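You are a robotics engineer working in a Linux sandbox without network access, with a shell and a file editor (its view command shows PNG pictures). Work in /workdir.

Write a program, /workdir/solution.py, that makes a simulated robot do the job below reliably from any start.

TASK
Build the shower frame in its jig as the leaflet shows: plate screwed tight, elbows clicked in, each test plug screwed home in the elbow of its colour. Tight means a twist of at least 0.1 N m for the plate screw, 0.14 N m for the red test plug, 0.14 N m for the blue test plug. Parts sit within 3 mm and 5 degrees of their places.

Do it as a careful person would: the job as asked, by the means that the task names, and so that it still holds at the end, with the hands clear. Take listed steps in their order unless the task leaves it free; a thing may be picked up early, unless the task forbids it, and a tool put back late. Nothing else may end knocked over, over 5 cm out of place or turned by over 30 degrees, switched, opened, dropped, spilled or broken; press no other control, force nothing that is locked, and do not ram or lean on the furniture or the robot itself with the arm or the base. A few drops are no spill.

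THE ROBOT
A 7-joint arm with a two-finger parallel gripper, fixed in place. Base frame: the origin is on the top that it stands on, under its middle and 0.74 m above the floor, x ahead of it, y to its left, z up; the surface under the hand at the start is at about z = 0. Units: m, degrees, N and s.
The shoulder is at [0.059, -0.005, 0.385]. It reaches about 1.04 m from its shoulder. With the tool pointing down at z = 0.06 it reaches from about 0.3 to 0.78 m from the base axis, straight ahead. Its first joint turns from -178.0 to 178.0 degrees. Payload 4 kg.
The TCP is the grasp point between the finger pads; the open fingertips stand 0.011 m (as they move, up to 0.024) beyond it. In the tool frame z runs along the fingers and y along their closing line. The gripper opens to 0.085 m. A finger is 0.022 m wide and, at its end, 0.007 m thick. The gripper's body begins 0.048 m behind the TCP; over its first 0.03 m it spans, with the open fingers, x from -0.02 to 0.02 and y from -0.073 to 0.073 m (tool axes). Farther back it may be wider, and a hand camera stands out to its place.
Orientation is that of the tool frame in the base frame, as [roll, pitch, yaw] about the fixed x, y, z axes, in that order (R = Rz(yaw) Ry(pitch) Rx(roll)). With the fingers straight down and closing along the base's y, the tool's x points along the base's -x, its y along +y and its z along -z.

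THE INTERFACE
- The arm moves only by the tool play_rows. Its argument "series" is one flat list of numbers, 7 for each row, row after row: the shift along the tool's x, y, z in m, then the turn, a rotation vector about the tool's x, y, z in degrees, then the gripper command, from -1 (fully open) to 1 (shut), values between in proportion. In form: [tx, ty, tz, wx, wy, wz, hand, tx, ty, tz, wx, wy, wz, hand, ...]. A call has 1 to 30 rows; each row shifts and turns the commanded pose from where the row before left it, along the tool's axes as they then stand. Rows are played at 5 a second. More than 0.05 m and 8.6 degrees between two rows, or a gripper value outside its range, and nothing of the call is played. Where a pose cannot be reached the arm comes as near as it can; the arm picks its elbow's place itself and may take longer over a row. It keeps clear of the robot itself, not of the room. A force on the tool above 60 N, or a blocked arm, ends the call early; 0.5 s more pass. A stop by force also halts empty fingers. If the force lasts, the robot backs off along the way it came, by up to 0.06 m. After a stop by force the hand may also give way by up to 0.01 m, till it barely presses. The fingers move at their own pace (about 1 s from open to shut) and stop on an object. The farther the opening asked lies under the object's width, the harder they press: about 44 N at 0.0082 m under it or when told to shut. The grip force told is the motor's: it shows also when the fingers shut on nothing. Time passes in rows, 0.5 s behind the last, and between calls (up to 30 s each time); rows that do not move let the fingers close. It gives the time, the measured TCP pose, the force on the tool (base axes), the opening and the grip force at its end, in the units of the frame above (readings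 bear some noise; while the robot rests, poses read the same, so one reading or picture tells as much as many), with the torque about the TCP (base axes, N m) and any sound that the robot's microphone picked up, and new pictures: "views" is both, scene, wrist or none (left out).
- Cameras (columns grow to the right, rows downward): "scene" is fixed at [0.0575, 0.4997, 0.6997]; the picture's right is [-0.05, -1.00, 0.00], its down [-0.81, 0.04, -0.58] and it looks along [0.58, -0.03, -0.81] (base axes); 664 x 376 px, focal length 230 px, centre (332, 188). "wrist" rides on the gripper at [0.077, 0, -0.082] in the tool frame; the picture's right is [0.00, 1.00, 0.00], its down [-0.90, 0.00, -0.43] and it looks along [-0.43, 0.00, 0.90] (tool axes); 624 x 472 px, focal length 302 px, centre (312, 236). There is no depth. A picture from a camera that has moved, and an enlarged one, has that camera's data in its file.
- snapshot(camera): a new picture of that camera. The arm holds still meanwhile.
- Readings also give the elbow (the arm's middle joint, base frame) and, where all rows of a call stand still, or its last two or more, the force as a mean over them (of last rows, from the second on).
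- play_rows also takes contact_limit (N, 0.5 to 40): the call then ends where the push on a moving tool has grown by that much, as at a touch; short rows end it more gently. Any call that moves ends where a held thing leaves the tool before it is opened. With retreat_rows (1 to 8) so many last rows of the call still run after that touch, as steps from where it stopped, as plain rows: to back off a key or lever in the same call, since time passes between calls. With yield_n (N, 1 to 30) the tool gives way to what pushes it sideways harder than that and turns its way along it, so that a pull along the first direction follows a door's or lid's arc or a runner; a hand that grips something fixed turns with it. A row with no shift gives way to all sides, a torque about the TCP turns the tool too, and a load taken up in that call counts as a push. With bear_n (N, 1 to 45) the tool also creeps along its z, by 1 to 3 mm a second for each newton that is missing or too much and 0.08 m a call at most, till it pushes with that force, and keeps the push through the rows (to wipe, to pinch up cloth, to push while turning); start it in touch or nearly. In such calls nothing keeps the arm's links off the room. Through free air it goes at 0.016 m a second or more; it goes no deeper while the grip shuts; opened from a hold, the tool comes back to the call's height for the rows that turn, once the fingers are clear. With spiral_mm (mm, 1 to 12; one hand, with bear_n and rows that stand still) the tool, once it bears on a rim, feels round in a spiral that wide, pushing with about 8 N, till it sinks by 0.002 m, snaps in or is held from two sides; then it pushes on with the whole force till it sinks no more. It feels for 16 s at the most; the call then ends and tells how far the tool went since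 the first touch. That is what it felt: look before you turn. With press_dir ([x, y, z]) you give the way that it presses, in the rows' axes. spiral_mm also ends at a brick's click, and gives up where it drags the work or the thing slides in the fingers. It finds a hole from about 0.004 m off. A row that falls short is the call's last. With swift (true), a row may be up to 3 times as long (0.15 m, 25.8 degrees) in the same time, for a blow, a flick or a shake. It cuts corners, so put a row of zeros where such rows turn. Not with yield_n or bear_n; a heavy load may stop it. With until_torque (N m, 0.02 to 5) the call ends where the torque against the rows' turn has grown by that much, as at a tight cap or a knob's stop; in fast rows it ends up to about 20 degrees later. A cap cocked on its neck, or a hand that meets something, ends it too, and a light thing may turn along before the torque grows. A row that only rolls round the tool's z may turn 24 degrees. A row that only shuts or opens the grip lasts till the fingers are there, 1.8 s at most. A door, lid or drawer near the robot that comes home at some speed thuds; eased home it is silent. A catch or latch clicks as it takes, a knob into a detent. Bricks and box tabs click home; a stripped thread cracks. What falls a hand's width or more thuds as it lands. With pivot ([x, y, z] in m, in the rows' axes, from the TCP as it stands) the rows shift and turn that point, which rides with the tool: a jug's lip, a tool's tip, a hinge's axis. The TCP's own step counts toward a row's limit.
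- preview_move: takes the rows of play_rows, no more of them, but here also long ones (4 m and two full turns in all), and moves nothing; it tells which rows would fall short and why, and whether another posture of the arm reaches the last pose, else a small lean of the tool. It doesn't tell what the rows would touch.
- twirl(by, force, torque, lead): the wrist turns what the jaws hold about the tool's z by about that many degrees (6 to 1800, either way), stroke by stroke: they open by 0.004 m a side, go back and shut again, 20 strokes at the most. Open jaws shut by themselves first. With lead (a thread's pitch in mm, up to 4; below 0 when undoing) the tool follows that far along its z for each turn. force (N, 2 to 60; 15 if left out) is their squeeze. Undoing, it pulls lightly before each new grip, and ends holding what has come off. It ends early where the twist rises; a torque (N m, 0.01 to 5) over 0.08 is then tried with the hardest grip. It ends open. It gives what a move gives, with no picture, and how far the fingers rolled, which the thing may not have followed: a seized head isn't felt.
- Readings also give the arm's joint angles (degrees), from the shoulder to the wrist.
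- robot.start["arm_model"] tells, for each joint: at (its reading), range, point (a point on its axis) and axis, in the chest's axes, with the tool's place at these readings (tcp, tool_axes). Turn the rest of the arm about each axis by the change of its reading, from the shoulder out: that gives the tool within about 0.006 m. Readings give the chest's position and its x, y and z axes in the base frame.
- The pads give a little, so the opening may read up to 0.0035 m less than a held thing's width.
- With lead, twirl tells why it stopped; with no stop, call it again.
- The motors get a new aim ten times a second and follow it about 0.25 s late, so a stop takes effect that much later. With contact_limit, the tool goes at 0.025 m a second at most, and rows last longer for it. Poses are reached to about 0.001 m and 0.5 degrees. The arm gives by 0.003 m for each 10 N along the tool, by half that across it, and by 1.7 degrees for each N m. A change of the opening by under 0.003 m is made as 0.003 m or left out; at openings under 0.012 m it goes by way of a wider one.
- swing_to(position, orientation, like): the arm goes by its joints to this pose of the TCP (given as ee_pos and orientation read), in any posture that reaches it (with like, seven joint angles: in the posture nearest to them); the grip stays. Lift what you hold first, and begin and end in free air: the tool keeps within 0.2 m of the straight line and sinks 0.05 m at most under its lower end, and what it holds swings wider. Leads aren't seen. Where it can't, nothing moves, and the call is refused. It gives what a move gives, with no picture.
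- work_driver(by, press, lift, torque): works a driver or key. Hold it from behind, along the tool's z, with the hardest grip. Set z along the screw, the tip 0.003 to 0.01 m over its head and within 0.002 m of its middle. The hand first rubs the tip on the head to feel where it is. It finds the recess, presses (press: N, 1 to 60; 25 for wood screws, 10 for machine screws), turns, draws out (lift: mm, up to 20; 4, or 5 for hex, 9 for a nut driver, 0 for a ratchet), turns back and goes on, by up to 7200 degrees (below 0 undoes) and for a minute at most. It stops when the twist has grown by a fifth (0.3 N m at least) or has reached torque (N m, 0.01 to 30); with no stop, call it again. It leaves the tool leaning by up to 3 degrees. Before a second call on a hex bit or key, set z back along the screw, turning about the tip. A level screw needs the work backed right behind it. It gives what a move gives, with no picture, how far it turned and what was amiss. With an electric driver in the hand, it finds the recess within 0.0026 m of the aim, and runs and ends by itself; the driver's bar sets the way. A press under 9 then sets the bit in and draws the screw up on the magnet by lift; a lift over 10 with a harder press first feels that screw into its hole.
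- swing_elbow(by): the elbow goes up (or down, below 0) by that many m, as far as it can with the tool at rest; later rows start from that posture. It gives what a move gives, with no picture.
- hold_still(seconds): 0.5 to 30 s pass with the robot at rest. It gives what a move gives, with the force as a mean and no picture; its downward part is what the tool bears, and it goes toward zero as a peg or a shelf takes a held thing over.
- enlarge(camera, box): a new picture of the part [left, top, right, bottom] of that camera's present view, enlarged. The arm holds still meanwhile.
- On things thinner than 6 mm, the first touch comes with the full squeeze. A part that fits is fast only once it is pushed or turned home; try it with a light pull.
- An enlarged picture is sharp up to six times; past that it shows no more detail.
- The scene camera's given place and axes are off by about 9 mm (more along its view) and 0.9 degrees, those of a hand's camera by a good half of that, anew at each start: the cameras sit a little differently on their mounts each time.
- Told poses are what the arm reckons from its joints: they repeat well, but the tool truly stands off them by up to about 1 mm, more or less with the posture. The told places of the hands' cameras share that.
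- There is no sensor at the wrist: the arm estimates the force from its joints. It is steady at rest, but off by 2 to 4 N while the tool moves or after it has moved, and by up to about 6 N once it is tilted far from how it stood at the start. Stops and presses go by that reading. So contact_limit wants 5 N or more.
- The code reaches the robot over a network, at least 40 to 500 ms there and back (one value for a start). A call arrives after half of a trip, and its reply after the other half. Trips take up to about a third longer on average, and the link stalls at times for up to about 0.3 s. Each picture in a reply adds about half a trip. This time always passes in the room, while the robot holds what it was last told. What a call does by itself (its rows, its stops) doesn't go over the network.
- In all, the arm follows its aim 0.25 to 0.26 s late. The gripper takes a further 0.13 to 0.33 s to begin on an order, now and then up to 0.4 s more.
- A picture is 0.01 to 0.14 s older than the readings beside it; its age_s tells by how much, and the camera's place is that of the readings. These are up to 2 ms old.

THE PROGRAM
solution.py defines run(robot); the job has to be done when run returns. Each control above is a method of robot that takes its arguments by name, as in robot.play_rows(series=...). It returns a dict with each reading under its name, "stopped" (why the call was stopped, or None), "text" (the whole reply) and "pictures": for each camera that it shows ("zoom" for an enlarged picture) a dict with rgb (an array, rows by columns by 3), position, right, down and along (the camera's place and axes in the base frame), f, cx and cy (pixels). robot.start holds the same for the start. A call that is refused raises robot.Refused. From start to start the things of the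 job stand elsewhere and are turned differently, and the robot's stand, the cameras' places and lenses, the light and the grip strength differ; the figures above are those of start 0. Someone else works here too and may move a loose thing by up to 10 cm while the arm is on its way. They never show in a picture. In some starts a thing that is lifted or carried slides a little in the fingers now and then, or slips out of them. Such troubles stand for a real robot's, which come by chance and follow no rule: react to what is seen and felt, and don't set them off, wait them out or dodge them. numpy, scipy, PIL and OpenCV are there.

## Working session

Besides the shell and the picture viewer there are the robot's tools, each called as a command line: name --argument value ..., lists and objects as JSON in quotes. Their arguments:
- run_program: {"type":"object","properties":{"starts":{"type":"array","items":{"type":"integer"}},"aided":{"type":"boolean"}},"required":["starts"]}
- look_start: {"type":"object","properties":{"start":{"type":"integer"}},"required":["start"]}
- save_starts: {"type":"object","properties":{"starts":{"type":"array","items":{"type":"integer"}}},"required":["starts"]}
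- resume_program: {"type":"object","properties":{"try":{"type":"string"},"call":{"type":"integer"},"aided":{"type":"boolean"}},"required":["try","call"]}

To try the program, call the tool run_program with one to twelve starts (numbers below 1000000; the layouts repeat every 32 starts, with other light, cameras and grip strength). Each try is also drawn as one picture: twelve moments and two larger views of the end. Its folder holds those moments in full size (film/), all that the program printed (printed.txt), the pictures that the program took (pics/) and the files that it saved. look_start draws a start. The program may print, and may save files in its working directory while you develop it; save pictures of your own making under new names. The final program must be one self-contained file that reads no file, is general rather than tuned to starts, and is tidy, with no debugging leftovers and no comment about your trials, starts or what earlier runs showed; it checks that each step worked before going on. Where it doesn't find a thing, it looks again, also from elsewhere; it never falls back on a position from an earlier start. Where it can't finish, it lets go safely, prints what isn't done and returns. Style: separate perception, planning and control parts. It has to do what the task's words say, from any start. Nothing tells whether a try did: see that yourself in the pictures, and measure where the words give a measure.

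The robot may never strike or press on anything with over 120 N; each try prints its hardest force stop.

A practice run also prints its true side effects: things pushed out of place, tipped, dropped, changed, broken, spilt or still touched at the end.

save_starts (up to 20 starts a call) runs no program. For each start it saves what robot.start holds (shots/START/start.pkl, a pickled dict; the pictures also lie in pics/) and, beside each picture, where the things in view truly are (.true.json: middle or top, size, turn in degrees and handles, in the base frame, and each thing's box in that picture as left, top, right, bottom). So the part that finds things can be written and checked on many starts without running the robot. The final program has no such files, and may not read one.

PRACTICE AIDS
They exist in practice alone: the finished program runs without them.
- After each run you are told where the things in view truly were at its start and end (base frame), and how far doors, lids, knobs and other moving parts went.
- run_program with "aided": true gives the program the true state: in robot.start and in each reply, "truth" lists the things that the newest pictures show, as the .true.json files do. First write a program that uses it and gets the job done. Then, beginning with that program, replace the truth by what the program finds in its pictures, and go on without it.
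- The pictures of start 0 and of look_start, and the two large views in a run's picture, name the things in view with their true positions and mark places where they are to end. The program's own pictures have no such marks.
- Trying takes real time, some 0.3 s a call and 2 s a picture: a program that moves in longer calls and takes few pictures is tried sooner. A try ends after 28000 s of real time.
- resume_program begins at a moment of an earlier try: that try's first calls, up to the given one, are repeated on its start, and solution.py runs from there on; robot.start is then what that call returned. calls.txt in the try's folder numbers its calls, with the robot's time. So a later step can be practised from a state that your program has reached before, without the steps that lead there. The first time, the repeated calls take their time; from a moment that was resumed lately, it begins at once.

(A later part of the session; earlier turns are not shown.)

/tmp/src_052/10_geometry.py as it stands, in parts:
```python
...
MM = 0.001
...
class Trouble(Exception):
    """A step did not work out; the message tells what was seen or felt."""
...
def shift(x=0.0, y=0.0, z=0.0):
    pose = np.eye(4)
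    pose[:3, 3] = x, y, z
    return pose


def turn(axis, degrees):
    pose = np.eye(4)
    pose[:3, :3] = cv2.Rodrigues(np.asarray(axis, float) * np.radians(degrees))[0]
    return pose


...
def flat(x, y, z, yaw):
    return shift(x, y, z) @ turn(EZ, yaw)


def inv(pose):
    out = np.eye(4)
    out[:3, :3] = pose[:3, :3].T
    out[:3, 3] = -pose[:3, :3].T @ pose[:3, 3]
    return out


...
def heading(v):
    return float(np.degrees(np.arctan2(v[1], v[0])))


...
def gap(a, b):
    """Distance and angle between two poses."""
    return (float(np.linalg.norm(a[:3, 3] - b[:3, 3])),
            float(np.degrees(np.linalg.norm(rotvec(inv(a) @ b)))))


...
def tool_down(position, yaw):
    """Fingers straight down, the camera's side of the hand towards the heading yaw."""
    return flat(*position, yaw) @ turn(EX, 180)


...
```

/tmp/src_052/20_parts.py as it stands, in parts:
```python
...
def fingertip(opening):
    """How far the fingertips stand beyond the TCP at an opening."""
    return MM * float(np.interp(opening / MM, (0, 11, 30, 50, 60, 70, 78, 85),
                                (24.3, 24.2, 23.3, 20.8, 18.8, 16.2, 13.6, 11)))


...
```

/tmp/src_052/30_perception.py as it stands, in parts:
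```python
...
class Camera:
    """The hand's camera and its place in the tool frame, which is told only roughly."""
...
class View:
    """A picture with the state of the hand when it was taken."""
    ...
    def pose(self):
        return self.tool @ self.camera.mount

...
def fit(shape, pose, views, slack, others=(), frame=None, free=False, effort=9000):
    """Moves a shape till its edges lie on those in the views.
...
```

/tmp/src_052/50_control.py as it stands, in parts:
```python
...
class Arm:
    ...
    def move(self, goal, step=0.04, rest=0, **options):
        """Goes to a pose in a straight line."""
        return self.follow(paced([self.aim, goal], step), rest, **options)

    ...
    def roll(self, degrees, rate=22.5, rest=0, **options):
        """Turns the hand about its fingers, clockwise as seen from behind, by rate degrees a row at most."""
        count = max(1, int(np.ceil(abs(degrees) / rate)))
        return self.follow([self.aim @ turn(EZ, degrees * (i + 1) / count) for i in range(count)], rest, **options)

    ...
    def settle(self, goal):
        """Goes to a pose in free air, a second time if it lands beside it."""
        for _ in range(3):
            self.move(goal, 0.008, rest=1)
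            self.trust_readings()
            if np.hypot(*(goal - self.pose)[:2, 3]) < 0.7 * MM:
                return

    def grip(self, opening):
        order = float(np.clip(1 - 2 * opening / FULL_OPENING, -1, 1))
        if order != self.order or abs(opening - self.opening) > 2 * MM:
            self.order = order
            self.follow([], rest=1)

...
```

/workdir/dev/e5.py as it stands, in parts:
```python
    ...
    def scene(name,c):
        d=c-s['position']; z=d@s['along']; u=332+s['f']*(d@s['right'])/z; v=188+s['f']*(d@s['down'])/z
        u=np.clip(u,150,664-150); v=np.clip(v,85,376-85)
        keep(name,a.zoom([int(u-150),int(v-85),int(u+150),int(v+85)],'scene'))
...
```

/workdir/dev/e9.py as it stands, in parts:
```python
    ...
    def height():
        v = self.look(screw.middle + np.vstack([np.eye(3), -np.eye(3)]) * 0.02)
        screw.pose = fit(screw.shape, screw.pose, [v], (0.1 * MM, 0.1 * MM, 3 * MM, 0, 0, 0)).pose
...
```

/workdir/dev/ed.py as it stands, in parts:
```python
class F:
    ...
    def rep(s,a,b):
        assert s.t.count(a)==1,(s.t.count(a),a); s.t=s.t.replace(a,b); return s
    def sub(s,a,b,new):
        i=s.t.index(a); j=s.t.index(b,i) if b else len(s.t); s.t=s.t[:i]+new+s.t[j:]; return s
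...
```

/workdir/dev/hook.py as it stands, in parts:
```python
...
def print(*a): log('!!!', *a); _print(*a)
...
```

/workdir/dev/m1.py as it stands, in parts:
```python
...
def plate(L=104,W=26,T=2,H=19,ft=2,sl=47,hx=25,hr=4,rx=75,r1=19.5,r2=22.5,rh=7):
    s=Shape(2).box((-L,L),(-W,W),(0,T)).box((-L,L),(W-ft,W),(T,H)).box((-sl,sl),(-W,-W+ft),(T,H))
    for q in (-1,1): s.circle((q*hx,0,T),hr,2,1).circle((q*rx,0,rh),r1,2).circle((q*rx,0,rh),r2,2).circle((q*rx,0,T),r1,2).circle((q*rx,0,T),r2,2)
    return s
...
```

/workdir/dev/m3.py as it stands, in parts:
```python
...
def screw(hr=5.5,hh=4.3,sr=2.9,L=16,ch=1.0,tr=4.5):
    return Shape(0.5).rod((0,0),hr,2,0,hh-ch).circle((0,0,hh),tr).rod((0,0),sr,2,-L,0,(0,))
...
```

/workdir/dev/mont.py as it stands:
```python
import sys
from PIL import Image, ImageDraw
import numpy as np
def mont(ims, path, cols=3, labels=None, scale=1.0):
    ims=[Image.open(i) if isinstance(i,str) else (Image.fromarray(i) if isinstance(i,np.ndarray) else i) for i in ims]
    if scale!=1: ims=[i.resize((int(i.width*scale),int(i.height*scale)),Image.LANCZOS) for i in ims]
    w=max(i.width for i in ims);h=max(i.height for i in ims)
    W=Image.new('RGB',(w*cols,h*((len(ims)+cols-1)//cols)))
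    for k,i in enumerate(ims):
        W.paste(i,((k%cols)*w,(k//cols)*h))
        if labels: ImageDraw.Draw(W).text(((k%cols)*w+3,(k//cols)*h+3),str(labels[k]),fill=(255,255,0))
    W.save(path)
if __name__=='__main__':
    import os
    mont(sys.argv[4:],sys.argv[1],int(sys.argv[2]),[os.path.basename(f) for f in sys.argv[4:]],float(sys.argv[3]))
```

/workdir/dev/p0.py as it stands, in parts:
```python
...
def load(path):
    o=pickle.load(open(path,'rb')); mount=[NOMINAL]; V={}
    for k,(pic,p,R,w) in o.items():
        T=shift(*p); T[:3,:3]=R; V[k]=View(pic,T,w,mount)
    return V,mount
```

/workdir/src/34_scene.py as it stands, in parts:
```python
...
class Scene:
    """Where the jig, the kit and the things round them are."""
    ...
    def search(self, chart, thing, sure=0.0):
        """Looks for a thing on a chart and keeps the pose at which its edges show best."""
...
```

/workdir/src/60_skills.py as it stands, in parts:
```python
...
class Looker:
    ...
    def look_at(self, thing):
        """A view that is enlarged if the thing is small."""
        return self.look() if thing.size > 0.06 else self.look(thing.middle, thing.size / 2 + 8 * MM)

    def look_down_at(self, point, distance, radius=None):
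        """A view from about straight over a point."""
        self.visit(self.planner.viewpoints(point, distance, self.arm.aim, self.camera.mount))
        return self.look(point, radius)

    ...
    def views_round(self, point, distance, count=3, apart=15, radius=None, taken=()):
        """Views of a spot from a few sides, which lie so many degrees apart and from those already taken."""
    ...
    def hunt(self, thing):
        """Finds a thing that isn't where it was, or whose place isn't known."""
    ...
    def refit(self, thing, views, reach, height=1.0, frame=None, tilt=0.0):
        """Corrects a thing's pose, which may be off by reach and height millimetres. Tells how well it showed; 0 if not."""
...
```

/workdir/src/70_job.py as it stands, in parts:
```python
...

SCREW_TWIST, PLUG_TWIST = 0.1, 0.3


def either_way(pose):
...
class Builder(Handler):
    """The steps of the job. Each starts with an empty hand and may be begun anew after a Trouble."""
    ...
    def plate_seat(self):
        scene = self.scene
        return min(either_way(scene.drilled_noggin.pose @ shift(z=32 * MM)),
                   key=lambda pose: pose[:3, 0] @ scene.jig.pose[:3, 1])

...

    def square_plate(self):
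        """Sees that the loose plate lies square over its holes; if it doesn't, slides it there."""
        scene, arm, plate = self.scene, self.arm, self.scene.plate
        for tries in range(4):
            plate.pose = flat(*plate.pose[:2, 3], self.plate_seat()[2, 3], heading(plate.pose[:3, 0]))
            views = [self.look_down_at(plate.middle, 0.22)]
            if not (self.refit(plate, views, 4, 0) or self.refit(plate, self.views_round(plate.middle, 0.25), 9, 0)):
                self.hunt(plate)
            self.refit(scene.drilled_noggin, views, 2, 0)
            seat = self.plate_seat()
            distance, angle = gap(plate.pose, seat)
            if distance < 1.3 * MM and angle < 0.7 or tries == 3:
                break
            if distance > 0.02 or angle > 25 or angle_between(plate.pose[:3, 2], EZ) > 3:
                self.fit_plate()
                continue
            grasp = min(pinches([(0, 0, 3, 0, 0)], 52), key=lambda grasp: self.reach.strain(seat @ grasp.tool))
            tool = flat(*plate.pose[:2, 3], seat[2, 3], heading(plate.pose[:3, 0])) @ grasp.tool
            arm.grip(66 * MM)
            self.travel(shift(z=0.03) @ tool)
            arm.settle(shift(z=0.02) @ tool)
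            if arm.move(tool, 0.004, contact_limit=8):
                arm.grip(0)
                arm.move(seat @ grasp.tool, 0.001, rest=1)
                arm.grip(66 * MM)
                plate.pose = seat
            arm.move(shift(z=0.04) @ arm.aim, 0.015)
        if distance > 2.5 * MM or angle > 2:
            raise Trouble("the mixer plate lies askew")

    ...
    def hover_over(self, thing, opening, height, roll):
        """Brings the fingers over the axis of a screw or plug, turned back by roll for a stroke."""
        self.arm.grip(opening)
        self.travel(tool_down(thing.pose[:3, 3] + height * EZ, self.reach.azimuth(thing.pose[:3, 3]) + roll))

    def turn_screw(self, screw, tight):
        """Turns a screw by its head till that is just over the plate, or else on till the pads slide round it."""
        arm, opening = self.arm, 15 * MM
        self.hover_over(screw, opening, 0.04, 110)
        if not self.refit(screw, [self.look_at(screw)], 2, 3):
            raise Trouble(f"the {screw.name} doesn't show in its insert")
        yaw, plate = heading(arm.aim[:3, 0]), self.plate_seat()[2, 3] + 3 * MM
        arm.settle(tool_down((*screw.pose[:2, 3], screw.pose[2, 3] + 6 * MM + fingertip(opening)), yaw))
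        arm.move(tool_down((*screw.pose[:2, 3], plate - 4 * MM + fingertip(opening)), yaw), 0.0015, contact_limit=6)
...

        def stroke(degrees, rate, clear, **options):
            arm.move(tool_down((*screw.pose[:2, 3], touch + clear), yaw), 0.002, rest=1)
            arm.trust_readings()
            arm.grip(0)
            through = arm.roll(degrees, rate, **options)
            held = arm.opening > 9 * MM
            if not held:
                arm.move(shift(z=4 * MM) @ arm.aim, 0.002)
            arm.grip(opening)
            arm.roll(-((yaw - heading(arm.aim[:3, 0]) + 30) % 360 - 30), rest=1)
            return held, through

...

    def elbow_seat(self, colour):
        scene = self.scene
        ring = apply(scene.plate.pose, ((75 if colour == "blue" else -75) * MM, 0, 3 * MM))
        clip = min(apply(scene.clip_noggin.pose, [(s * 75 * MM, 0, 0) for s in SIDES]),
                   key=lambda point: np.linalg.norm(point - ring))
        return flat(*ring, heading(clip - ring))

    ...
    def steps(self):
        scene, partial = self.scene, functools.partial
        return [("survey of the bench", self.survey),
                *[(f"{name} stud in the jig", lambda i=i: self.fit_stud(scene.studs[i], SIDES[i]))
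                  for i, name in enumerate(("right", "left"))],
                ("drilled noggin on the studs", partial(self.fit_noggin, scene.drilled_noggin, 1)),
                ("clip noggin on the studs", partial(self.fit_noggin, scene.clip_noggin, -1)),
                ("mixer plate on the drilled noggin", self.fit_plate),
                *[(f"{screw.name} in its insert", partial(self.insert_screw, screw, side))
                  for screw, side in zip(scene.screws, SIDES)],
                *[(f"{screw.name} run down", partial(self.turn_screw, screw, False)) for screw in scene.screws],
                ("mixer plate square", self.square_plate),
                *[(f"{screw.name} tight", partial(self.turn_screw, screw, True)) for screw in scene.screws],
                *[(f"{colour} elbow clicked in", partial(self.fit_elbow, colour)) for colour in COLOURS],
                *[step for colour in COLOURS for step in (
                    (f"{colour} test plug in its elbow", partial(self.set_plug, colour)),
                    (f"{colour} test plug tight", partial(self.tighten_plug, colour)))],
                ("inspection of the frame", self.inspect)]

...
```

```bash
cd /workdir/dev && cat > t53.py <<'E'
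# plate against noggin in the plain wrist pictures of an unaided run: run jigx jigy jigyaw from to
from S import *
from PIL import Image
run=sys.argv[1]; J=flat(float(sys.argv[2]),float(sys.argv[3]),0,float(sys.argv[4])); sc=Scene(); cam=Camera()
for f in sorted(glob.glob(f'/workdir/runs/{run}/pics/*_wrist.json')):
    n=int(f.split('/')[-1].split('_')[0])
    if not int(sys.argv[5])<=n<=int(sys.argv[6]): continue
    c=json.load(open(f)); P=shift(*c['position']); P[:3,:3]=Rotation.from_matrix(np.array([c['right'],c['down'],c['along']]).T).as_matrix()
    v=View(dict(c,rgb=np.array(Image.open(f[:-4]+'png').convert('RGB'))),P@inv(cam.mount),0.085,cam)
    N=J@flat(0.06,0,0.046,90); PL=J@flat(0.06,0,0.078,-90)
    a=fit(sc.plate.shape,PL,[v],(0.015,0.015,0.008,0,0,4)); a=fit(sc.plate.shape,a.pose,[v],(0.002,0.002,0.002,1,1,2))
    if a.support<0.45 or a.count<200: continue
    b=fit(sc.drilled_noggin.shape,shift(*(a.pose-PL)[:3,3])@N,[v],(0.003,0.003,0.002,1,1,2),[(sc.plate.shape,a.pose)])
    print(n,f'plate {heading(a.pose[:3,0]):.1f} s{a.support:.2f} noggin {heading(b.pose[:3,0])-180:.1f} s{b.support:.2f}')
E
OMP_NUM_THREADS=1 python t53.py 052_start187 0.296 0.215 0 130 1000; grep -n "snapshot\|enlarge" ../runs/052_start187/calls.txt | awk -F'[: ]' '$2>280 && $2<700{printf "%s%s ",$2,substr($5,1,1)}'
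```

```text
221 plate -89.9 s0.66 noggin -88.9 s0.82
228 plate -89.9 s0.79 noggin -89.8 s0.85
230 plate -89.9 s0.73 noggin -89.9 s0.75
253 plate -89.7 s0.69 noggin -89.9 s0.54
288 plate -89.9 s0.72 noggin -89.9 s0.84
329 plate -89.9 s0.76 noggin -90.1 s0.78
386 plate -90.0 s0.70 noggin -89.9 s0.83
540 plate -90.6 s0.72 noggin -89.9 s0.82
552 plate -89.4 s0.75 noggin -89.9 s0.86
653 plate -88.3 s0.61 noggin -90.1 s0.77
655 plate -88.2 s0.69 noggin -89.9 s0.56
672 plate -88.2 s0.56 noggin -90.0 s0.97
679 plate -88.2 s0.70 noggin -89.9 s0.86
682 plate -88.1 s0.57 noggin -90.0 s0.60
693 plate -88.2 s0.73 noggin -90.0 s0.85
695 plate -88.2 s0.65 noggin -90.0 s0.82
720 plate -88.2 s0.54 noggin -89.8 s0.70
722 plate -88.2 s0.61 noggin -89.8 s0.65
734 plate -88.0 s0.66 noggin -89.9 s0.77
736 plate -88.5 s0.62 noggin -89.8 s0.87
844 plate -88.4 s0.75 noggin -90.1 s0.87
954 plate -88.6 s0.50 noggin -89.9 s0.63
956 plate -88.4 s0.64 noggin -90.0 s0.73
958 plate -88.4 s0.70 noggin -90.1 s0.85
283e 287e 289s 291s 294e 299e 315s 319e 324e 330e 336e 344s 346e 349e 352e 357e 361e 366e 371e 378e 386e 392e 398e 404e 410e 416e 422e 428e 431e 439e 445e 451e 457e 463e 469e 475e 481e 487e 491s 503s 507e 516e 522e 528e 534e 557e 565e 571e 577e 601s 603s 605s 607s 611s 616s 620s 627s 629s 640s 642s 644s 646s 650s 655s 659s 666s 668s 680s 682s 684e 687e 692e 696e 
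```

```bash
cd /workdir/dev && cat > _e.py <<'E'
from ed import F
with F('src/70_job.py') as f:
    f.sub('    def square_plate(self):', '            if distance < 1.3 * MM and angle < 0.7', '''    def plate_error(self):
        """Looks at the plate on its noggin. Returns how far it lies off its seat, and by what angle."""
        plate = self.scene.plate
        plate.pose = flat(*plate.pose[:2, 3], self.plate_seat()[2, 3], heading(plate.pose[:3, 0]))
        views = [self.look_down_at(plate.middle, 0.22)]
        if not (self.refit(plate, views, 4, 0) or self.refit(plate, self.views_round(plate.middle, 0.25), 9, 0)):
            self.hunt(plate)
        self.refit(self.scene.drilled_noggin, views, 2, 0)
        return gap(plate.pose, self.plate_seat())

    def square_plate(self):
        """Sees that the loose plate lies square over its holes; if it doesn't, slides it there."""
        arm, plate = self.arm, self.scene.plate
        for tries in range(4):
            distance, angle = self.plate_error()
            seat = self.plate_seat()
''')
    f.sub('    def turn_screw(self, screw, tight):', '        def stroke(', '''    def reach_round(self, screw, roll):
        """Lowers the open fingers round a screw's head till they touch the plate. Returns the hand's yaw and height."""
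        arm, tips = self.arm, fingertip(SCREW_OPENING)
        self.hover_over(screw, SCREW_OPENING, 0.04, roll)
        if not self.refit(screw, [self.look_at(screw)], 2, 3):
            raise Trouble(f"the {screw.name} doesn't show in its insert")
        yaw, plate = heading(arm.aim[:3, 0]), self.plate_seat()[2, 3] + 3 * MM
        arm.settle(tool_down((*screw.pose[:2, 3], screw.pose[2, 3] + 6 * MM + tips), yaw))
        arm.move(tool_down((*screw.pose[:2, 3], plate - 4 * MM + tips), yaw), 0.0015, contact_limit=6)
        if abs(arm.pose[2, 3] - tips - plate) > 2 * MM:
            raise Trouble(f"the fingers don't get down round the {screw.name}")
        return yaw, arm.pose[2, 3]

    def turn_screw(self, screw, tight):
        """Turns a screw by its head till that is just over the plate, or else on till the pads slide round it."""
        arm, (yaw, touch) = self.arm, self.reach_round(screw, 110)
        plate, before, stuck = touch - fingertip(SCREW_OPENING), None, 0

''')
    f.rep("""            arm.grip(opening)
            arm.roll(-((yaw""", """            arm.grip(SCREW_OPENING)
            arm.roll(-((yaw""")
    f.rep("SCREW_TWIST, PLUG_TWIST = 0.1, 0.3\n", "SCREW_TWIST, PLUG_TWIST = 0.1, 0.3\nSCREW_OPENING = 15 * MM\n")
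    f.rep("    def elbow_seat(self, colour):", '''    def slacken(self, screw):
        """Undoes a screw by a third of a turn."""
        arm, (yaw, touch) = self.arm, self.reach_round(screw, -20)
        arm.move(tool_down((*screw.pose[:2, 3], touch + 0.3 * MM), yaw), 0.002, rest=1)
        arm.grip(0)
        arm.roll(-120, 10)
        arm.grip(SCREW_OPENING)
        arm.move(shift(z=0.04) @ arm.aim, 0.01)

    def clamp_plate(self, screw):
        """Squares the plate and tightens a screw on it. If the plate creeps round meanwhile, does that again."""
        for tries in range(3):
            if tries:
                self.slacken(screw)
            self.square_plate()
            self.turn_screw(screw, True)
            if self.plate_error()[1] < 1:
                return

    def elbow_seat(self, colour):''')
    f.rep('''                ("mixer plate square", self.square_plate),
                *[(f"{screw.name} tight", partial(self.turn_screw, screw, True)) for screw in scene.screws],
''', '''                ("mixer plate square and first plate screw tight", partial(self.clamp_plate, scene.screws[0])),
                ("second plate screw tight", partial(self.turn_screw, scene.screws[1], True)),
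''')
E
python _e.py; cat > slack.py <<'E'
# ---- development only: makes the plate seem askew once after the first screw is tight
_pe = Builder.plate_error; ONCE = [1]
def plate_error(s):
    r = _pe(s); log('  plate error', r)
    if sys._getframe(1).f_code.co_name == 'clamp_plate' and ONCE: ONCE.pop(); return r[0], 5
    return r
Builder.plate_error = plate_error
E
cat build.py; cd ..; OMP_NUM_THREADS=1 bash -c 'cd dev; python t47.py 3 10 stand margin plate noggin' 
```

```text
"""python dev/build.py [extra.py ...] [NAME=value ...]: src/*.py (+ extras) -> solution.py"""
import glob,sys,pickle
text=''.join(open(f).read() for f in sorted(glob.glob('/workdir/src/*.py')))
for f in sys.argv[1:]:
    if f.startswith('@'):
        run,i=f[1:].split(':'); d=glob.glob(f'/workdir/runs/{run}*')[0]; p=f'{d}/state{int(i):02d}.pkl'
        text+=f'\nRESUME={p!r}\n'; print('try',d.split('/')[-1],'call',pickle.load(open(p,'rb'))['n'])
    elif '=' in f: text+='\n'+f+'\n'
    else: text+='\n\n'+open(f).read()
open('/workdir/solution.py','w').write(text)
compile(text,'solution.py','exec')
159 stand [-16.   7.  15.] y-174 ok cpu12 c0.0 e0.0 t79 c0.0 e0.2
166 margin [112.  91.  15.] y107 ok cpu65 c2.4 e0.0 t79 c0.0 e0.7
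136 plate [49. 21. 81.] y75 ok cpu12 c1.6 e0.0 t79 c0.0 e0.2
144 noggin [-50. -21.  78.] y-87 ok cpu11 c0.6 e0.0 t79 c0.0 e0.2
144 stand [-24.   8.  15.] y144 ok cpu24 c0.0 e0.0 t79 c0.0 e0.2
162 margin [92. 49. 15.] y-58 ok cpu55 c3.4 e0.0 t79 c0.0 e0.3
142 plate [ 49. -13.  81.] y46 ok cpu13 c1.6 e0.0 t79 c0.0 e0.2
153 noggin [-73.  54.  78.] y133 ok cpu12 c1.5 e0.0 t79 c0.0 e0.4
137 stand [10.  4. 15.] y142 ok cpu24 c0.0 e0.0 t79 c0.0 e0.0
149 margin [93. 48. 15.] y-142 ok cpu69 c4.0 e0.0 t79 c0.0 e0.0
```

```bash
cd /workdir && python dev/build.py dev/hook.py dev/drill2.py dev/slack.py STOP=12
```

```text
(no output)
```

run_program --starts '[178,180,181,182,184,195,196,197]' --aided true

```text
start 178: the program ran to its end; ended at 3659 s after 1662 calls; force stops 0; side effects: sf screw1 is still touched; picture: runs/053_start178/film.png
truly, at the start (base frame, m): housed stud middle [0.146, 0.693, 0.032], turned -171.0 degrees; housed stud middle [0.257, -0.001, 0.032], turned -7.0 degrees; drilled noggin middle [0.244, 0.573, 0.016], turned 15.0 degrees; clip noggin middle [0.307, 0.439, 0.029], turned 7.0 degrees; mixer plate middle [0.494, 0.25, 0.01], turned -89.0 degrees; red elbow tail middle [0.575, -0.159, 0.02], turned 178.0 degrees; red test plug middle [0.51, -0.108, 0.019], turned -119.0 degrees; plate screw middle [0.521, -0.036, 0.004], turned -82.0 degrees; blue elbow tail middle [0.261, -0.124, 0.02], turned -66.0 degrees; blue test plug middle [0.449, -0.012, 0.019], turned -109.0 degrees
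truly, at the end (base frame, m): housed stud middle [0.296, 0.349, 0.047], turned 180.0 degrees; housed stud middle [0.296, 0.079, 0.047], turned 0.0 degrees; drilled noggin middle [0.357, 0.214, 0.062], turned 90.0 degrees; clip noggin middle [0.236, 0.214, 0.075], turned 90.0 degrees; mixer plate middle [0.501, 0.592, 0.01], turned 153.0 degrees; plate screw middle [0.516, 0.602, 0.007], turned 61.0 degrees; red elbow tail middle [0.575, -0.159, 0.02], turned 178.0 degrees; plate screw middle [0.523, 0.582, 0.01], turned -108.0 degrees; blue elbow tail middle [0.261, -0.124, 0.02], turned -66.0 degrees; leaflet middle [0.636, 0.214, 0.133], turned -90.0 degrees
DROP first plate screw [0.38 0.22 0.16]
first plate screw in its insert: the first plate screw has left the fingers
DROP first plate screw [0.36 0.24 0.16]
first plate screw in its insert: the first plate screw has left the fingers
first plate screw in its insert: the fingers met something on their way down to the first plate screw
second plate screw in its insert: the fingers closed to 13 mm on the second plate screw
second plate screw in its insert: the fingers closed to 13 mm on the second plate screw
second plate screw in its insert: found no way to take the second plate screw
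second plate screw in its insert: can't find the second plate screw
second plate screw in its insert: can't find the second plate screw
second plate screw in its insert: can't find the second plate screw
second plate screw in its insert: the fingers met something on their way down to the second plate screw
<run_path>.Trouble: GAVE UP second plate screw in its insert

start 180: the program ran to its end; ended at 2055 s after 1119 calls; force stops 0; side effects: none; picture: runs/053_start180/film.png
truly, at the start (base frame, m): housed stud middle [0.298, 0.662, 0.032], turned 44.0 degrees; housed stud middle [0.264, -0.074, 0.032], turned -5.0 degrees; drilled noggin middle [0.302, 0.503, 0.016], turned -180.0 degrees; clip noggin middle [0.297, 0.403, 0.029], turned -1.0 degrees; mixer plate middle [0.459, 0.226, 0.01], turned -89.0 degrees; plate screw middle [0.472, -0.077, 0.004], turned 24.0 degrees; red elbow tail middle [0.242, -0.202, 0.02], turned -92.0 degrees; red test plug middle [0.482, -0.157, 0.019], turned 88.0 degrees; plate screw middle [0.55, -0.04, 0.004], turned -144.0 degrees; blue elbow tail middle [0.269, -0.145, 0.02], turned -90.0 degrees; blue test plug middle [0.483, -0.217, 0.019], turned -50.0 degrees
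truly, at the end (base frame, m): housed stud middle [0.296, 0.301, 0.047], turned 0.0 degrees; housed stud middle [0.295, 0.031, 0.047], turned 0.0 degrees; drilled noggin middle [0.355, 0.166, 0.062], turned -90.0 degrees; clip noggin middle [0.235, 0.166, 0.075], turned 90.0 degrees; mixer plate middle [0.356, 0.166, 0.087], turned -91.0 degrees; plate screw middle [0.355, 0.141, 0.075], turned 77.0 degrees; red elbow tail middle [0.242, -0.202, 0.02], turned -92.0 degrees; red test plug middle [0.482, -0.157, 0.019], turned 88.0 degrees; plate screw middle [0.356, 0.191, 0.075], turned 71.0 degrees; blue elbow tail middle [0.269, -0.145, 0.02], turned -90.0 degrees; blue test plug middle [0.483, -0.217, 0.019], turned -50.0 degrees; leaflet middle [0.625, 0.214, 0.133], turned -87.0 degrees
DROP first plate screw [0.48 0.02 0.16]
first plate screw in its insert: the first plate screw has left the fingers
first plate screw in its insert: the first plate screw has left the fingers
DROP first plate screw [0.48 0.02 0.16]
first plate screw in its insert: the first plate screw has left the fingers
DROP second plate screw [ 0.61 -0.12  0.13]
second plate screw in its insert: the second plate screw has left the fingers
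DROP second plate screw [0.48 0.02 0.14]
second plate screw in its insert: the second plate screw has left the fingers

start 181: the program ran to its end; ended at 1661 s after 745 calls; force stops 0; side effects: none; picture: runs/053_start181/film.png
truly, at the start (base frame, m): housed stud middle [0.594, 0.326, 0.032], turned -17.0 degrees; housed stud middle [0.216, -0.261, 0.032], turned -39.0 degrees; drilled noggin middle [0.58, 0.184, 0.016], turned -45.0 degrees; clip noggin middle [0.458, 0.197, 0.029], turned -42.0 degrees; mixer plate middle [0.497, -0.087, 0.01], turned -129.0 degrees; red elbow tail middle [-0.001, -0.243, 0.02], turned -135.0 degrees; red test plug middle [0.186, -0.36, 0.019], turned 105.0 degrees; blue elbow tail middle [0.083, -0.247, 0.02], turned -133.0 degrees; blue test plug middle [0.298, -0.253, 0.019], turned -37.0 degrees; leaflet middle [0.561, -0.264, 0.133], turned -135.0 degrees
truly, at the end (base frame, m): 
DROP first plate screw [ 0.36 -0.23  0.16]
first plate screw in its insert: the first plate screw has left the fingers
DROP first plate screw [ 0.38 -0.17  0.16]
first plate screw in its insert: the first plate screw has left the fingers
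DROP second plate screw [ 0.28 -0.24  0.24]
second plate screw in its insert: the second plate screw has left the fingers
DROP second plate screw [ 0.36 -0.12  0.16]
second plate screw in its insert: the second plate screw has left the fingers
second plate screw in its insert: found no way to take the second plate screw
second plate screw in its insert: found no way to take the second plate screw
second plate screw in its insert: found no way to take the second plate screw
second plate screw in its insert: found no way to take the second plate screw
second plate screw in its insert: found no way to take the second plate screw
<run_path>.Trouble: GAVE UP second plate screw in its insert

start 182: the program ran to its end; ended at 1707 s after 709 calls; force stops 0; side effects: sf screw0 is still touched; picture: runs/053_start182/film.png
truly, at the start (base frame, m): housed stud middle [0.255, 0.508, 0.032], turned -1.0 degrees; housed stud middle [0.26, -0.167, 0.032], turned 7.0 degrees; drilled noggin middle [0.409, 0.371, 0.016], turned 9.0 degrees; clip noggin middle [0.247, 0.281, 0.029], turned 0.0 degrees; mixer plate middle [0.493, 0.132, 0.01], turned -89.0 degrees; plate screw middle [0.449, 0.001, 0.004], turned -53.0 degrees; red elbow tail middle [0.458, -0.362, 0.02], turned -180.0 degrees; red test plug middle [0.633, -0.233, 0.019], turned 53.0 degrees; plate screw middle [0.54, -0.198, 0.004], turned 17.0 degrees; blue elbow tail middle [0.281, -0.272, 0.02], turned -69.0 degrees; blue test plug middle [0.421, -0.198, 0.019], turned -16.0 degrees; leaflet middle [0.634, 0.065, 0.133], turned -90.0 degrees
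truly, at the end (base frame, m): housed stud middle [0.296, 0.2, 0.047], turned 0.0 degrees; housed stud middle [0.295, -0.07, 0.047], turned 0.0 degrees; drilled noggin middle [0.356, 0.066, 0.062], turned 90.0 degrees; clip noggin middle [0.236, 0.065, 0.075], turned 90.0 degrees; mixer plate middle [0.355, 0.066, 0.088], turned -90.0 degrees; plate screw middle [0.446, 0.079, 0.004], turned -34.0 degrees; red elbow tail middle [0.458, -0.362, 0.02], turned -180.0 degrees; red test plug middle [0.633, -0.233, 0.019], turned 53.0 degrees; plate screw middle [0.44, 0.093, 0.004], turned -46.0 degrees; blue elbow tail middle [0.281, -0.272, 0.02], turned -69.0 degrees; blue test plug middle [0.421, -0.198, 0.019], turned -16.0 degrees; leaflet middle [0.634, 0.065, 0.133], turned -90.0 degrees
right stud in the jig: the second stud has left the fingers
right stud in the jig: found no way to take the second stud
clip noggin on the studs: found no free way for the hand
clip noggin on the studs: the clip noggin stays 10 mm over its seat
clip noggin on the studs: the clip noggin has left the fingers
clip noggin on the studs: the clip noggin stays 25 mm over its seat
clip noggin on the studs: the clip noggin has left the fingers
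DROP first plate screw [0.43 0.03 0.16]
first plate screw in its insert: the first plate screw has left the fingers
DROP first plate screw [ 0.48 -0.04  0.16]
first plate screw in its insert: the first plate screw has left the fingers
DROP first plate screw [0.44 0.03 0.16]
first plate screw in its insert: the first plate screw has left the fingers
first plate screw in its insert: the fingers met something on their way down to the first plate screw
first plate screw in its insert: the fingers met something on their way down to the first plate screw
first plate screw in its insert: the fingers met something on their way down to the first plate screw
first plate screw in its insert: the fingers met something on their way down to the first plate screw
<run_path>.Trouble: GAVE UP first plate screw in its insert

start 184: the program ran to its end; ended at 1247 s after 550 calls; force stops 0; side effects: none; picture: runs/053_start184/film.png
truly, at the start (base frame, m): housed stud middle [0.117, 0.359, 0.032], turned 94.0 degrees; housed stud middle [0.179, -0.271, 0.032], turned 3.0 degrees; drilled noggin middle [0.345, 0.309, 0.016], turned -7.0 degrees; clip noggin middle [0.269, 0.183, 0.029], turned -4.0 degrees; mixer plate middle [0.463, 0.006, 0.01], turned -86.0 degrees; plate screw middle [0.512, -0.222, 0.004], turned 47.0 degrees; red elbow tail middle [0.239, -0.417, 0.02], turned -93.0 degrees; red test plug middle [0.443, -0.28, 0.019], turned -61.0 degrees; plate screw middle [0.509, -0.261, 0.004], turned 159.0 degrees; blue elbow tail middle [0.287, -0.332, 0.02], turned -90.0 degrees; blue test plug middle [0.48, -0.346, 0.019], turned 44.0 degrees; leaflet middle [0.635, -0.005, 0.133], turned -90.0 degrees; orange screwdriver middle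 [0.42, -0.516, 0.015], turned -3.0 degrees
truly, at the end (base frame, m): housed stud middle [0.296, 0.101, 0.047], turned 0.0 degrees; housed stud middle [0.296, -0.169, 0.047], turned 0.0 degrees; drilled noggin middle [0.357, -0.034, 0.062], turned -90.0 degrees; clip noggin middle [0.236, -0.034, 0.075], turned -90.0 degrees; mixer plate middle [0.357, -0.034, 0.088], turned -90.0 degrees; plate screw middle [0.512, -0.222, 0.004], turned 47.0 degrees; red elbow tail middle [0.239, -0.417, 0.02], turned -93.0 degrees; red test plug middle [0.443, -0.28, 0.019], turned -61.0 degrees; plate screw middle [0.402, 0.07, 0.019], turned 160.0 degrees; blue elbow tail middle [0.287, -0.332, 0.02], turned -90.0 degrees; blue test plug middle [0.48, -0.346, 0.019], turned 44.0 degrees; leaflet middle [0.635, -0.005, 0.133], turned -90.0 degrees
DROP first plate screw [ 0.36 -0.01  0.16]
first plate screw in its insert: the first plate screw has left the fingers
first plate screw in its insert: the fingers met something on their way down to the first plate screw
DROP first plate screw [ 0.43 -0.07  0.16]
first plate screw in its insert: the first plate screw has left the fingers
DROP first plate screw [ 0.4  -0.04  0.16]
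first plate screw in its insert: the first plate screw has left the fingers
first plate screw in its insert: found no way to take the first plate screw
first plate screw in its insert: found no way to take the first plate screw
first plate screw in its insert: found no way to take the first plate screw
<run_path>.Trouble: GAVE UP first plate screw in its insert

start 195: the program ran to its end; ended at 2887 s after 1404 calls; force stops 1, the hardest at 60 N; side effects: none; picture: runs/053_start195/film.png
truly, at the start (base frame, m): housed stud middle [0.239, 0.642, 0.032], turned -88.0 degrees; housed stud middle [0.314, -0.043, 0.032], turned -1.0 degrees; drilled noggin middle [0.32, 0.485, 0.016], turned 0.0 degrees; clip noggin middle [0.312, 0.409, 0.029], turned -5.0 degrees; mixer plate middle [0.478, 0.207, 0.01], turned -88.0 degrees; plate screw middle [0.48, 0.344, 0.004], turned 76.0 degrees; red elbow tail middle [0.251, -0.21, 0.02], turned -91.0 degrees; red test plug middle [0.569, -0.005, 0.019], turned 119.0 degrees; plate screw middle [0.454, -0.042, 0.004], turned 110.0 degrees; blue elbow tail middle [0.31, -0.125, 0.02], turned -87.0 degrees; blue test plug middle [0.482, -0.178, 0.019], turned 174.0 degrees; leaflet middle [0.628, 0.255, 0.133], turned -90.0 degrees
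truly, at the end (base frame, m): housed stud middle [0.296, 0.301, 0.047], turned -180.0 degrees; housed stud middle [0.296, 0.031, 0.047], turned 0.0 degrees; drilled noggin middle [0.356, 0.166, 0.062], turned 90.0 degrees; clip noggin middle [0.236, 0.165, 0.075], turned -90.0 degrees; mixer plate middle [0.357, 0.165, 0.088], turned -90.0 degrees; plate screw middle [0.356, 0.191, 0.081], turned 43.0 degrees; red elbow tail middle [0.192, -0.206, 0.02], turned -91.0 degrees; red test plug middle [0.569, -0.005, 0.019], turned 119.0 degrees; plate screw middle [0.344, 0.137, 0.085], turned -71.0 degrees; blue elbow tail middle [0.31, -0.125, 0.02], turned -87.0 degrees; orange screwdriver middle [0.346, -0.329, 0.015], turned -19.0 degrees; leaflet middle [0.628, 0.255, 0.133], turned -90.0 degrees
DROP first plate screw [0.48 0.34 0.11]
first plate screw in its insert: the first plate screw has left the fingers
DROP first plate screw [0.47 0.05 0.16]
first plate screw in its insert: the first plate screw has left the fingers
DROP first plate screw [0.44 0.1  0.16]
first plate screw in its insert: the first plate screw has left the fingers
first plate screw in its insert: the first plate screw has left the fingers
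DROP second plate screw [0.38 0.13 0.16]
second plate screw in its insert: the second plate screw has left the fingers
second plate screw in its insert: can't find the second plate screw
second plate screw in its insert: can't find the second plate screw
second plate screw in its insert: can't find the second plate screw
second plate screw in its insert: can't find the second plate screw
second plate screw in its insert: can't find the second plate screw
second plate screw in its insert: can't find the second plate screw
<run_path>.Trouble: GAVE UP second plate screw in its insert

start 196: the program ran to its end; ended at 2663 s after 1363 calls; force stops 0; side effects: none; picture: runs/053_start196/film.png
truly, at the start (base frame, m): housed stud middle [0.399, 0.658, 0.032], turned -158.0 degrees; housed stud middle [0.351, -0.085, 0.032], turned 1.0 degrees; drilled noggin middle [0.326, 0.534, 0.016], turned -7.0 degrees; clip noggin middle [0.272, 0.404, 0.029], turned -9.0 degrees; mixer plate middle [0.466, 0.215, 0.01], turned -88.0 degrees; plate screw middle [0.513, 0.081, 0.004], turned -117.0 degrees; red elbow tail middle [0.237, -0.203, 0.02], turned -91.0 degrees; red test plug middle [0.47, -0.174, 0.019], turned 33.0 degrees; blue elbow tail middle [0.269, -0.145, 0.02], turned -90.0 degrees; blue test plug middle [0.554, -0.167, 0.019], turned -8.0 degrees; leaflet middle [0.634, 0.165, 0.133], turned -90.0 degrees
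truly, at the end (base frame, m): housed stud middle [0.295, 0.301, 0.047], turned -180.0 degrees; housed stud middle [0.296, 0.031, 0.047], turned 0.0 degrees; drilled noggin middle [0.355, 0.166, 0.062], turned 90.0 degrees; clip noggin middle [0.236, 0.166, 0.075], turned 90.0 degrees; mixer plate middle [0.356, 0.167, 0.087], turned -91.0 degrees; plate screw middle [0.355, 0.191, 0.075], turned 60.0 degrees; red elbow tail middle [0.237, -0.203, 0.02], turned -91.0 degrees; red test plug middle [0.47, -0.174, 0.019], turned 33.0 degrees; plate screw middle [0.355, 0.141, 0.075], turned 57.0 degrees; blue elbow tail middle [0.269, -0.145, 0.02], turned -90.0 degrees; blue test plug middle [0.554, -0.167, 0.019], turned -8.0 degrees; leaflet middle [0.634, 0.165, 0.133], turned -90.0 degrees
clip noggin on the studs: the clip noggin has left the fingers
clip noggin on the studs: the clip noggin has left the fingers
DROP first plate screw [0.48 0.02 0.16]
first plate screw in its insert: the first plate screw has left the fingers
first plate screw in its insert: the first plate screw has left the fingers
DROP first plate screw [ 0.5  -0.34  0.17]
first plate screw in its insert: the first plate screw has left the fingers
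DROP first plate screw [0.47 0.04 0.16]
first plate screw in its insert: the first plate screw has left the fingers
DROP second plate screw [0.4  0.11 0.16]
second plate screw in its insert: the second plate screw has left the fingers
DROP second plate screw [0.39 0.12 0.16]
second plate screw in its insert: the second plate screw has left the fingers
DROP second plate screw [0.48 0.02 0.16]
second plate screw in its insert: the second plate screw has left the fingers

start 197: the program ran to its end; ended at 2422 s after 1244 calls; force stops 0; side effects: none; picture: runs/053_start197/film.png
truly, at the start (base frame, m): housed stud middle [0.229, 0.558, 0.032], turned -3.0 degrees; housed stud middle [0.279, -0.061, 0.032], turned 8.0 degrees; drilled noggin middle [0.32, 0.488, 0.016], turned 0.0 degrees; clip noggin middle [0.333, 0.419, 0.029], turned -2.0 degrees; mixer plate middle [0.458, 0.26, 0.01], turned -91.0 degrees; red elbow tail middle [0.24, -0.224, 0.02], turned -93.0 degrees; red test plug middle [0.512, -0.036, 0.019], turned -117.0 degrees; plate screw middle [0.468, 0.108, 0.004], turned 69.0 degrees; blue elbow tail middle [0.238, -0.153, 0.02], turned -97.0 degrees; blue test plug middle [0.46, -0.174, 0.019], turned -132.0 degrees; leaflet middle [0.623, 0.241, 0.133], turned -91.0 degrees
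truly, at the end (base frame, m): housed stud middle [0.295, 0.301, 0.047], turned 0.0 degrees; housed stud middle [0.295, 0.031, 0.047], turned 0.0 degrees; drilled noggin middle [0.355, 0.165, 0.062], turned 90.0 degrees; clip noggin middle [0.235, 0.166, 0.075], turned 90.0 degrees; mixer plate middle [0.355, 0.166, 0.087], turned -90.0 degrees; plate screw middle [0.355, 0.14, 0.075], turned 160.0 degrees; red elbow tail middle [0.24, -0.224, 0.02], turned -93.0 degrees; red test plug middle [0.453, -0.061, 0.019], turned -119.0 degrees; plate screw middle [0.355, 0.19, 0.075], turned -105.0 degrees; blue elbow tail middle [0.238, -0.153, 0.02], turned -97.0 degrees; blue test plug middle [0.46, -0.174, 0.019], turned -132.0 degrees; leaflet middle [0.623, 0.241, 0.133], turned -91.0 degrees
DROP first plate screw [ 0.62 -0.09  0.11]
DROP first plate screw [0.48 0.06 0.16]
first plate screw in its insert: the first plate screw has left the fingers
DROP first plate screw [ 0.59 -0.11  0.13]
first plate screw in its insert: the first plate screw has left the fingers
second plate screw in its insert: found no way to take the second plate screw
DROP second plate screw [0.48 0.06 0.16]
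second plate screw in its insert: the second plate screw has left the fingers
second plate screw in its insert: found no way to take the second plate screw
```

```bash
cd /workdir && cat > dev/G <<'E'
#!/bin/bash
# G run [n-th last DROP] [lines]: log from a drop on, without calls
python3 - "$@" <<'P'
import sys,re,glob
L=open(glob.glob(f'/workdir/runs/{sys.argv[1]}*/log.txt')[0]).read().split('\n')
k=int(sys.argv[2]) if len(sys.argv)>2 else 1; n=int(sys.argv[3]) if len(sys.argv)>3 else 40
i=[j for j,l in enumerate(L) if 'has left the fingers' in l][-k]; out=[]; blanks=0; tr=None
for l in L[i:]:
    if l.startswith('  #'):
        if 'stopped' in l or 'force on the tool' in l: out.append(re.sub(r' q\[.*?\] ez\S+| T\[.*?\]','',l)[:150])
        continue
    if re.search('search_screw| round |screw hunt|specks hunt',l): continue
    l=re.sub(r'(mixer plate|housed stud|\w+ noggin|\w+ elbow tail|\w+ test plug|leaflet) \[[^;]*;','',l).replace('plate screw ','').replace('in its insert','')
    if l.startswith('   -> False'): blanks+=1; continue
    if blanks: out.append(f'   ({blanks} blanks)'); blanks=0
    out.append(re.sub(r' d\[.*','',l)[:170])
print('\n'.join(out[:n]))
P
E
chmod +x dev/G; dev/G 053_start178 1 60
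```

```text
!!! first : the first has left the fingers
 hunt first (358.6 240.5 -0.2 y-89.99 t0.1)
   -> (358.7 252.6 87.8 y73.40 t79.0)  [0.34, 0.225, 0.085] -175.0 t79; [0.357, 0.246, 0.085] 151.0 t78;
 fit470 refit first s0.79 n601 (358.9 252.6 87.6 y73.03 t77.4)
  truth  [0.34, 0.225, 0.085] -175.0 t79; [0.357, 0.246, 0.085] 151.0 t78;
 found (358.9 252.6 87.6 y73.03 t77.4) middle [357.08 246.91  86.27]
 fit471 refit screw stand s0.87 n228 (480.4 90.6 -0.1 y-89.98 t0.0)
 fit473 refit first s0.59 n271 (358.2 252.9 86.4 y73.33 t77.4)
 fit474 refit first s0.58 n268 (358.1 253.0 86.0 y73.04 t77.4)
  #391 play_rows 7 {'contact_limit': 6} t748.9 [357.0, 246.6, 109.7] [-178.5, 0.2, -17.3] F[-1.2, -1.2, 0.1] w28.1 g0 stopped in row 4: the force on t
!!! first : the fingers met something on their way down to the first plate screw
 fit475 refit screw stand s0.88 n228 (480.5 90.6 -0.4 y-89.89 t0.0)
 fit477 refit first s0.60 n309 (358.3 252.5 86.3 y73.02 t77.4)
 fit478 refit first s0.66 n303 (358.3 252.5 86.3 y72.62 t77.4)
  #407 play_rows 7 {'contact_limit': 6} t786.4 [357.2, 247.2, 105.6] [-178.7, -0.8, 12.4] F[-0.3, -1.7, 1.6] w28.4 g0 stopped in row 6: the force on t
 fit479 refit first s0.27 n293 (428.1 526.5 6.5 y-142.03 t79.1)
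 hunt first (424.2 523.0 6.1 y-154.34 t79.1)
   -> (421.8 529.9 6.1 y136.50 t79.0)  [0.338, 0.224, 0.085] -174.0 t78; [0.426, 0.525, 0.004] -137.0 t79;
 fit501 refit first s0.69 n614 (421.8 529.9 6.9 y136.48 t78.2)
  truth  [0.338, 0.224, 0.085] -174.0 t78; [0.426, 0.525, 0.004] -137.0 t79;
 found (421.8 529.9 6.9 y136.48 t78.2) middle [426.14 525.78   5.61]
 fit502 refit first s0.48 n266 (422.1 529.8 6.3 y136.41 t78.2)
 fit503 refit first s0.49 n279 (422.0 530.0 5.8 y136.47 t78.2)
  #446 play_rows 7 {'contact_limit': 6} t872.8 [414.2, 537.6, 26.0] [-179.9, -41.4, -43.7] F[-2.8, 0.1, 0.6] w20.7 g0 stopped in row 7: the force on t
 fit504 weigh first s0.58 n223
 fit505 weigh first s0.72 n222
 fit506 refit screw stand s0.74 n114 (480.5 90.0 0.1 y-90.02 t0.0)
  #455 play_rows 8 {'contact_limit': 6} t894.1 [486.0, 129.8, 41.6] [-178.1, 37.3, 75.8] F[-2.0, -1.2, 0.0] w10.4 g43 stopped in row 8: the force on t
 fit507 refit mixer plate s0.78 n1031 (356.8 216.7 78.5 y-90.01 t0.0)
 fit508 refit drilled noggin s0.84 n85 (356.7 216.5 46.5 y90.08 t0.0)
  plate error (0.0002862823532855653, 0.08825571147483702)
 fit509 insert_screw ? s0.86 n51 (356.4 241.9 78.5 y-89.92 t0.0)
 fit510 refit first s0.67 n219 (481.0 113.3 22.9 y-89.92 t0.0)
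 fit511 refit first s0.76 n222 (481.2 113.3 22.9 y-89.92 t0.0)
 fit512 weigh first s0.79 n199
 fit513 weigh first s0.81 n199
  #480 play_rows 11 {'contact_limit': 6} t932.2 [356.6, 241.7, 110.2] [-179.9, 0.0, 0.0] F[0.2, -1.2, 2.8] w10.9 g44 stopped in row 10: the force on t
 fit514 refit first s0.79 n217 (356.5 241.3 87.9 y-89.92 t0.0)
  truth      [0.337, 0.226, 0.085] -174.0 t79;   [0.356, 0.24, 0.081] -31.0 t0;   
=== 7 second  (call 483, cpu 109)
 hunt second (376.2 224.6 -0.2 y-89.86 t0.2)
   (1 blanks)
  specks h0 v3 [(536, 40), (539, 229), (539, 265), (536, 415), (539, 187)]
  specks h15 v3 [(479, 73), (479, 115), (407, 148), (404, 283), (254, 316)]
  specks h78 v3 [(356, 190), (215, 106), (350, 310), (368, 157), (338, 220)]
   (20 blanks)
  specks h0 v12 [(481, -214), (661, -4), (451, -31), (649, -1), (310, -346)]
  specks h15 v12 [(253, 53), (340, 386), (220, 53), (481, 68), (481, 113)]
  specks h78 v12 [(355, 191), (370, 275), (340, 221), (370, 125), (355, 161)]
   (8 blanks)
   -> (260.9 46.8 21.6 y-80.41 t79.0) 
 fit1145 refit second s0.28 n435 (262.5 46.1 20.6 y-83.76 t75.4)
   (3 blanks)
   -> (337.2 220.3 87.8 y-71.75 t79.0)  [0.337, 0.226, 0.085] -174.0 t79; [0.356, 0.24, 0.081] -31.0 t0;
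 fit1230 refit second s0.67 n582 (338.2 220.6 86.3 y-76.82 t78.2)
  truth  [0.337, 0.226, 0.085] -174.0 t79; [0.356, 0.24, 0.081] -31.0 t0;
 found (338.2 220.6 86.3 y-76.82 t78.2) middle [337.2  226.55  85.08]
 fit1231 refit screw stand s0.88 n228 (480.3 90.6 -0.3 y-89.85 t0.0)
 fit1234 refit second s0.37 n188 (332.7 218.5 86.5 y-73.38 t78.2)
 hunt second (338.2 220.6 86.3 y-76.82 t78.2)
```

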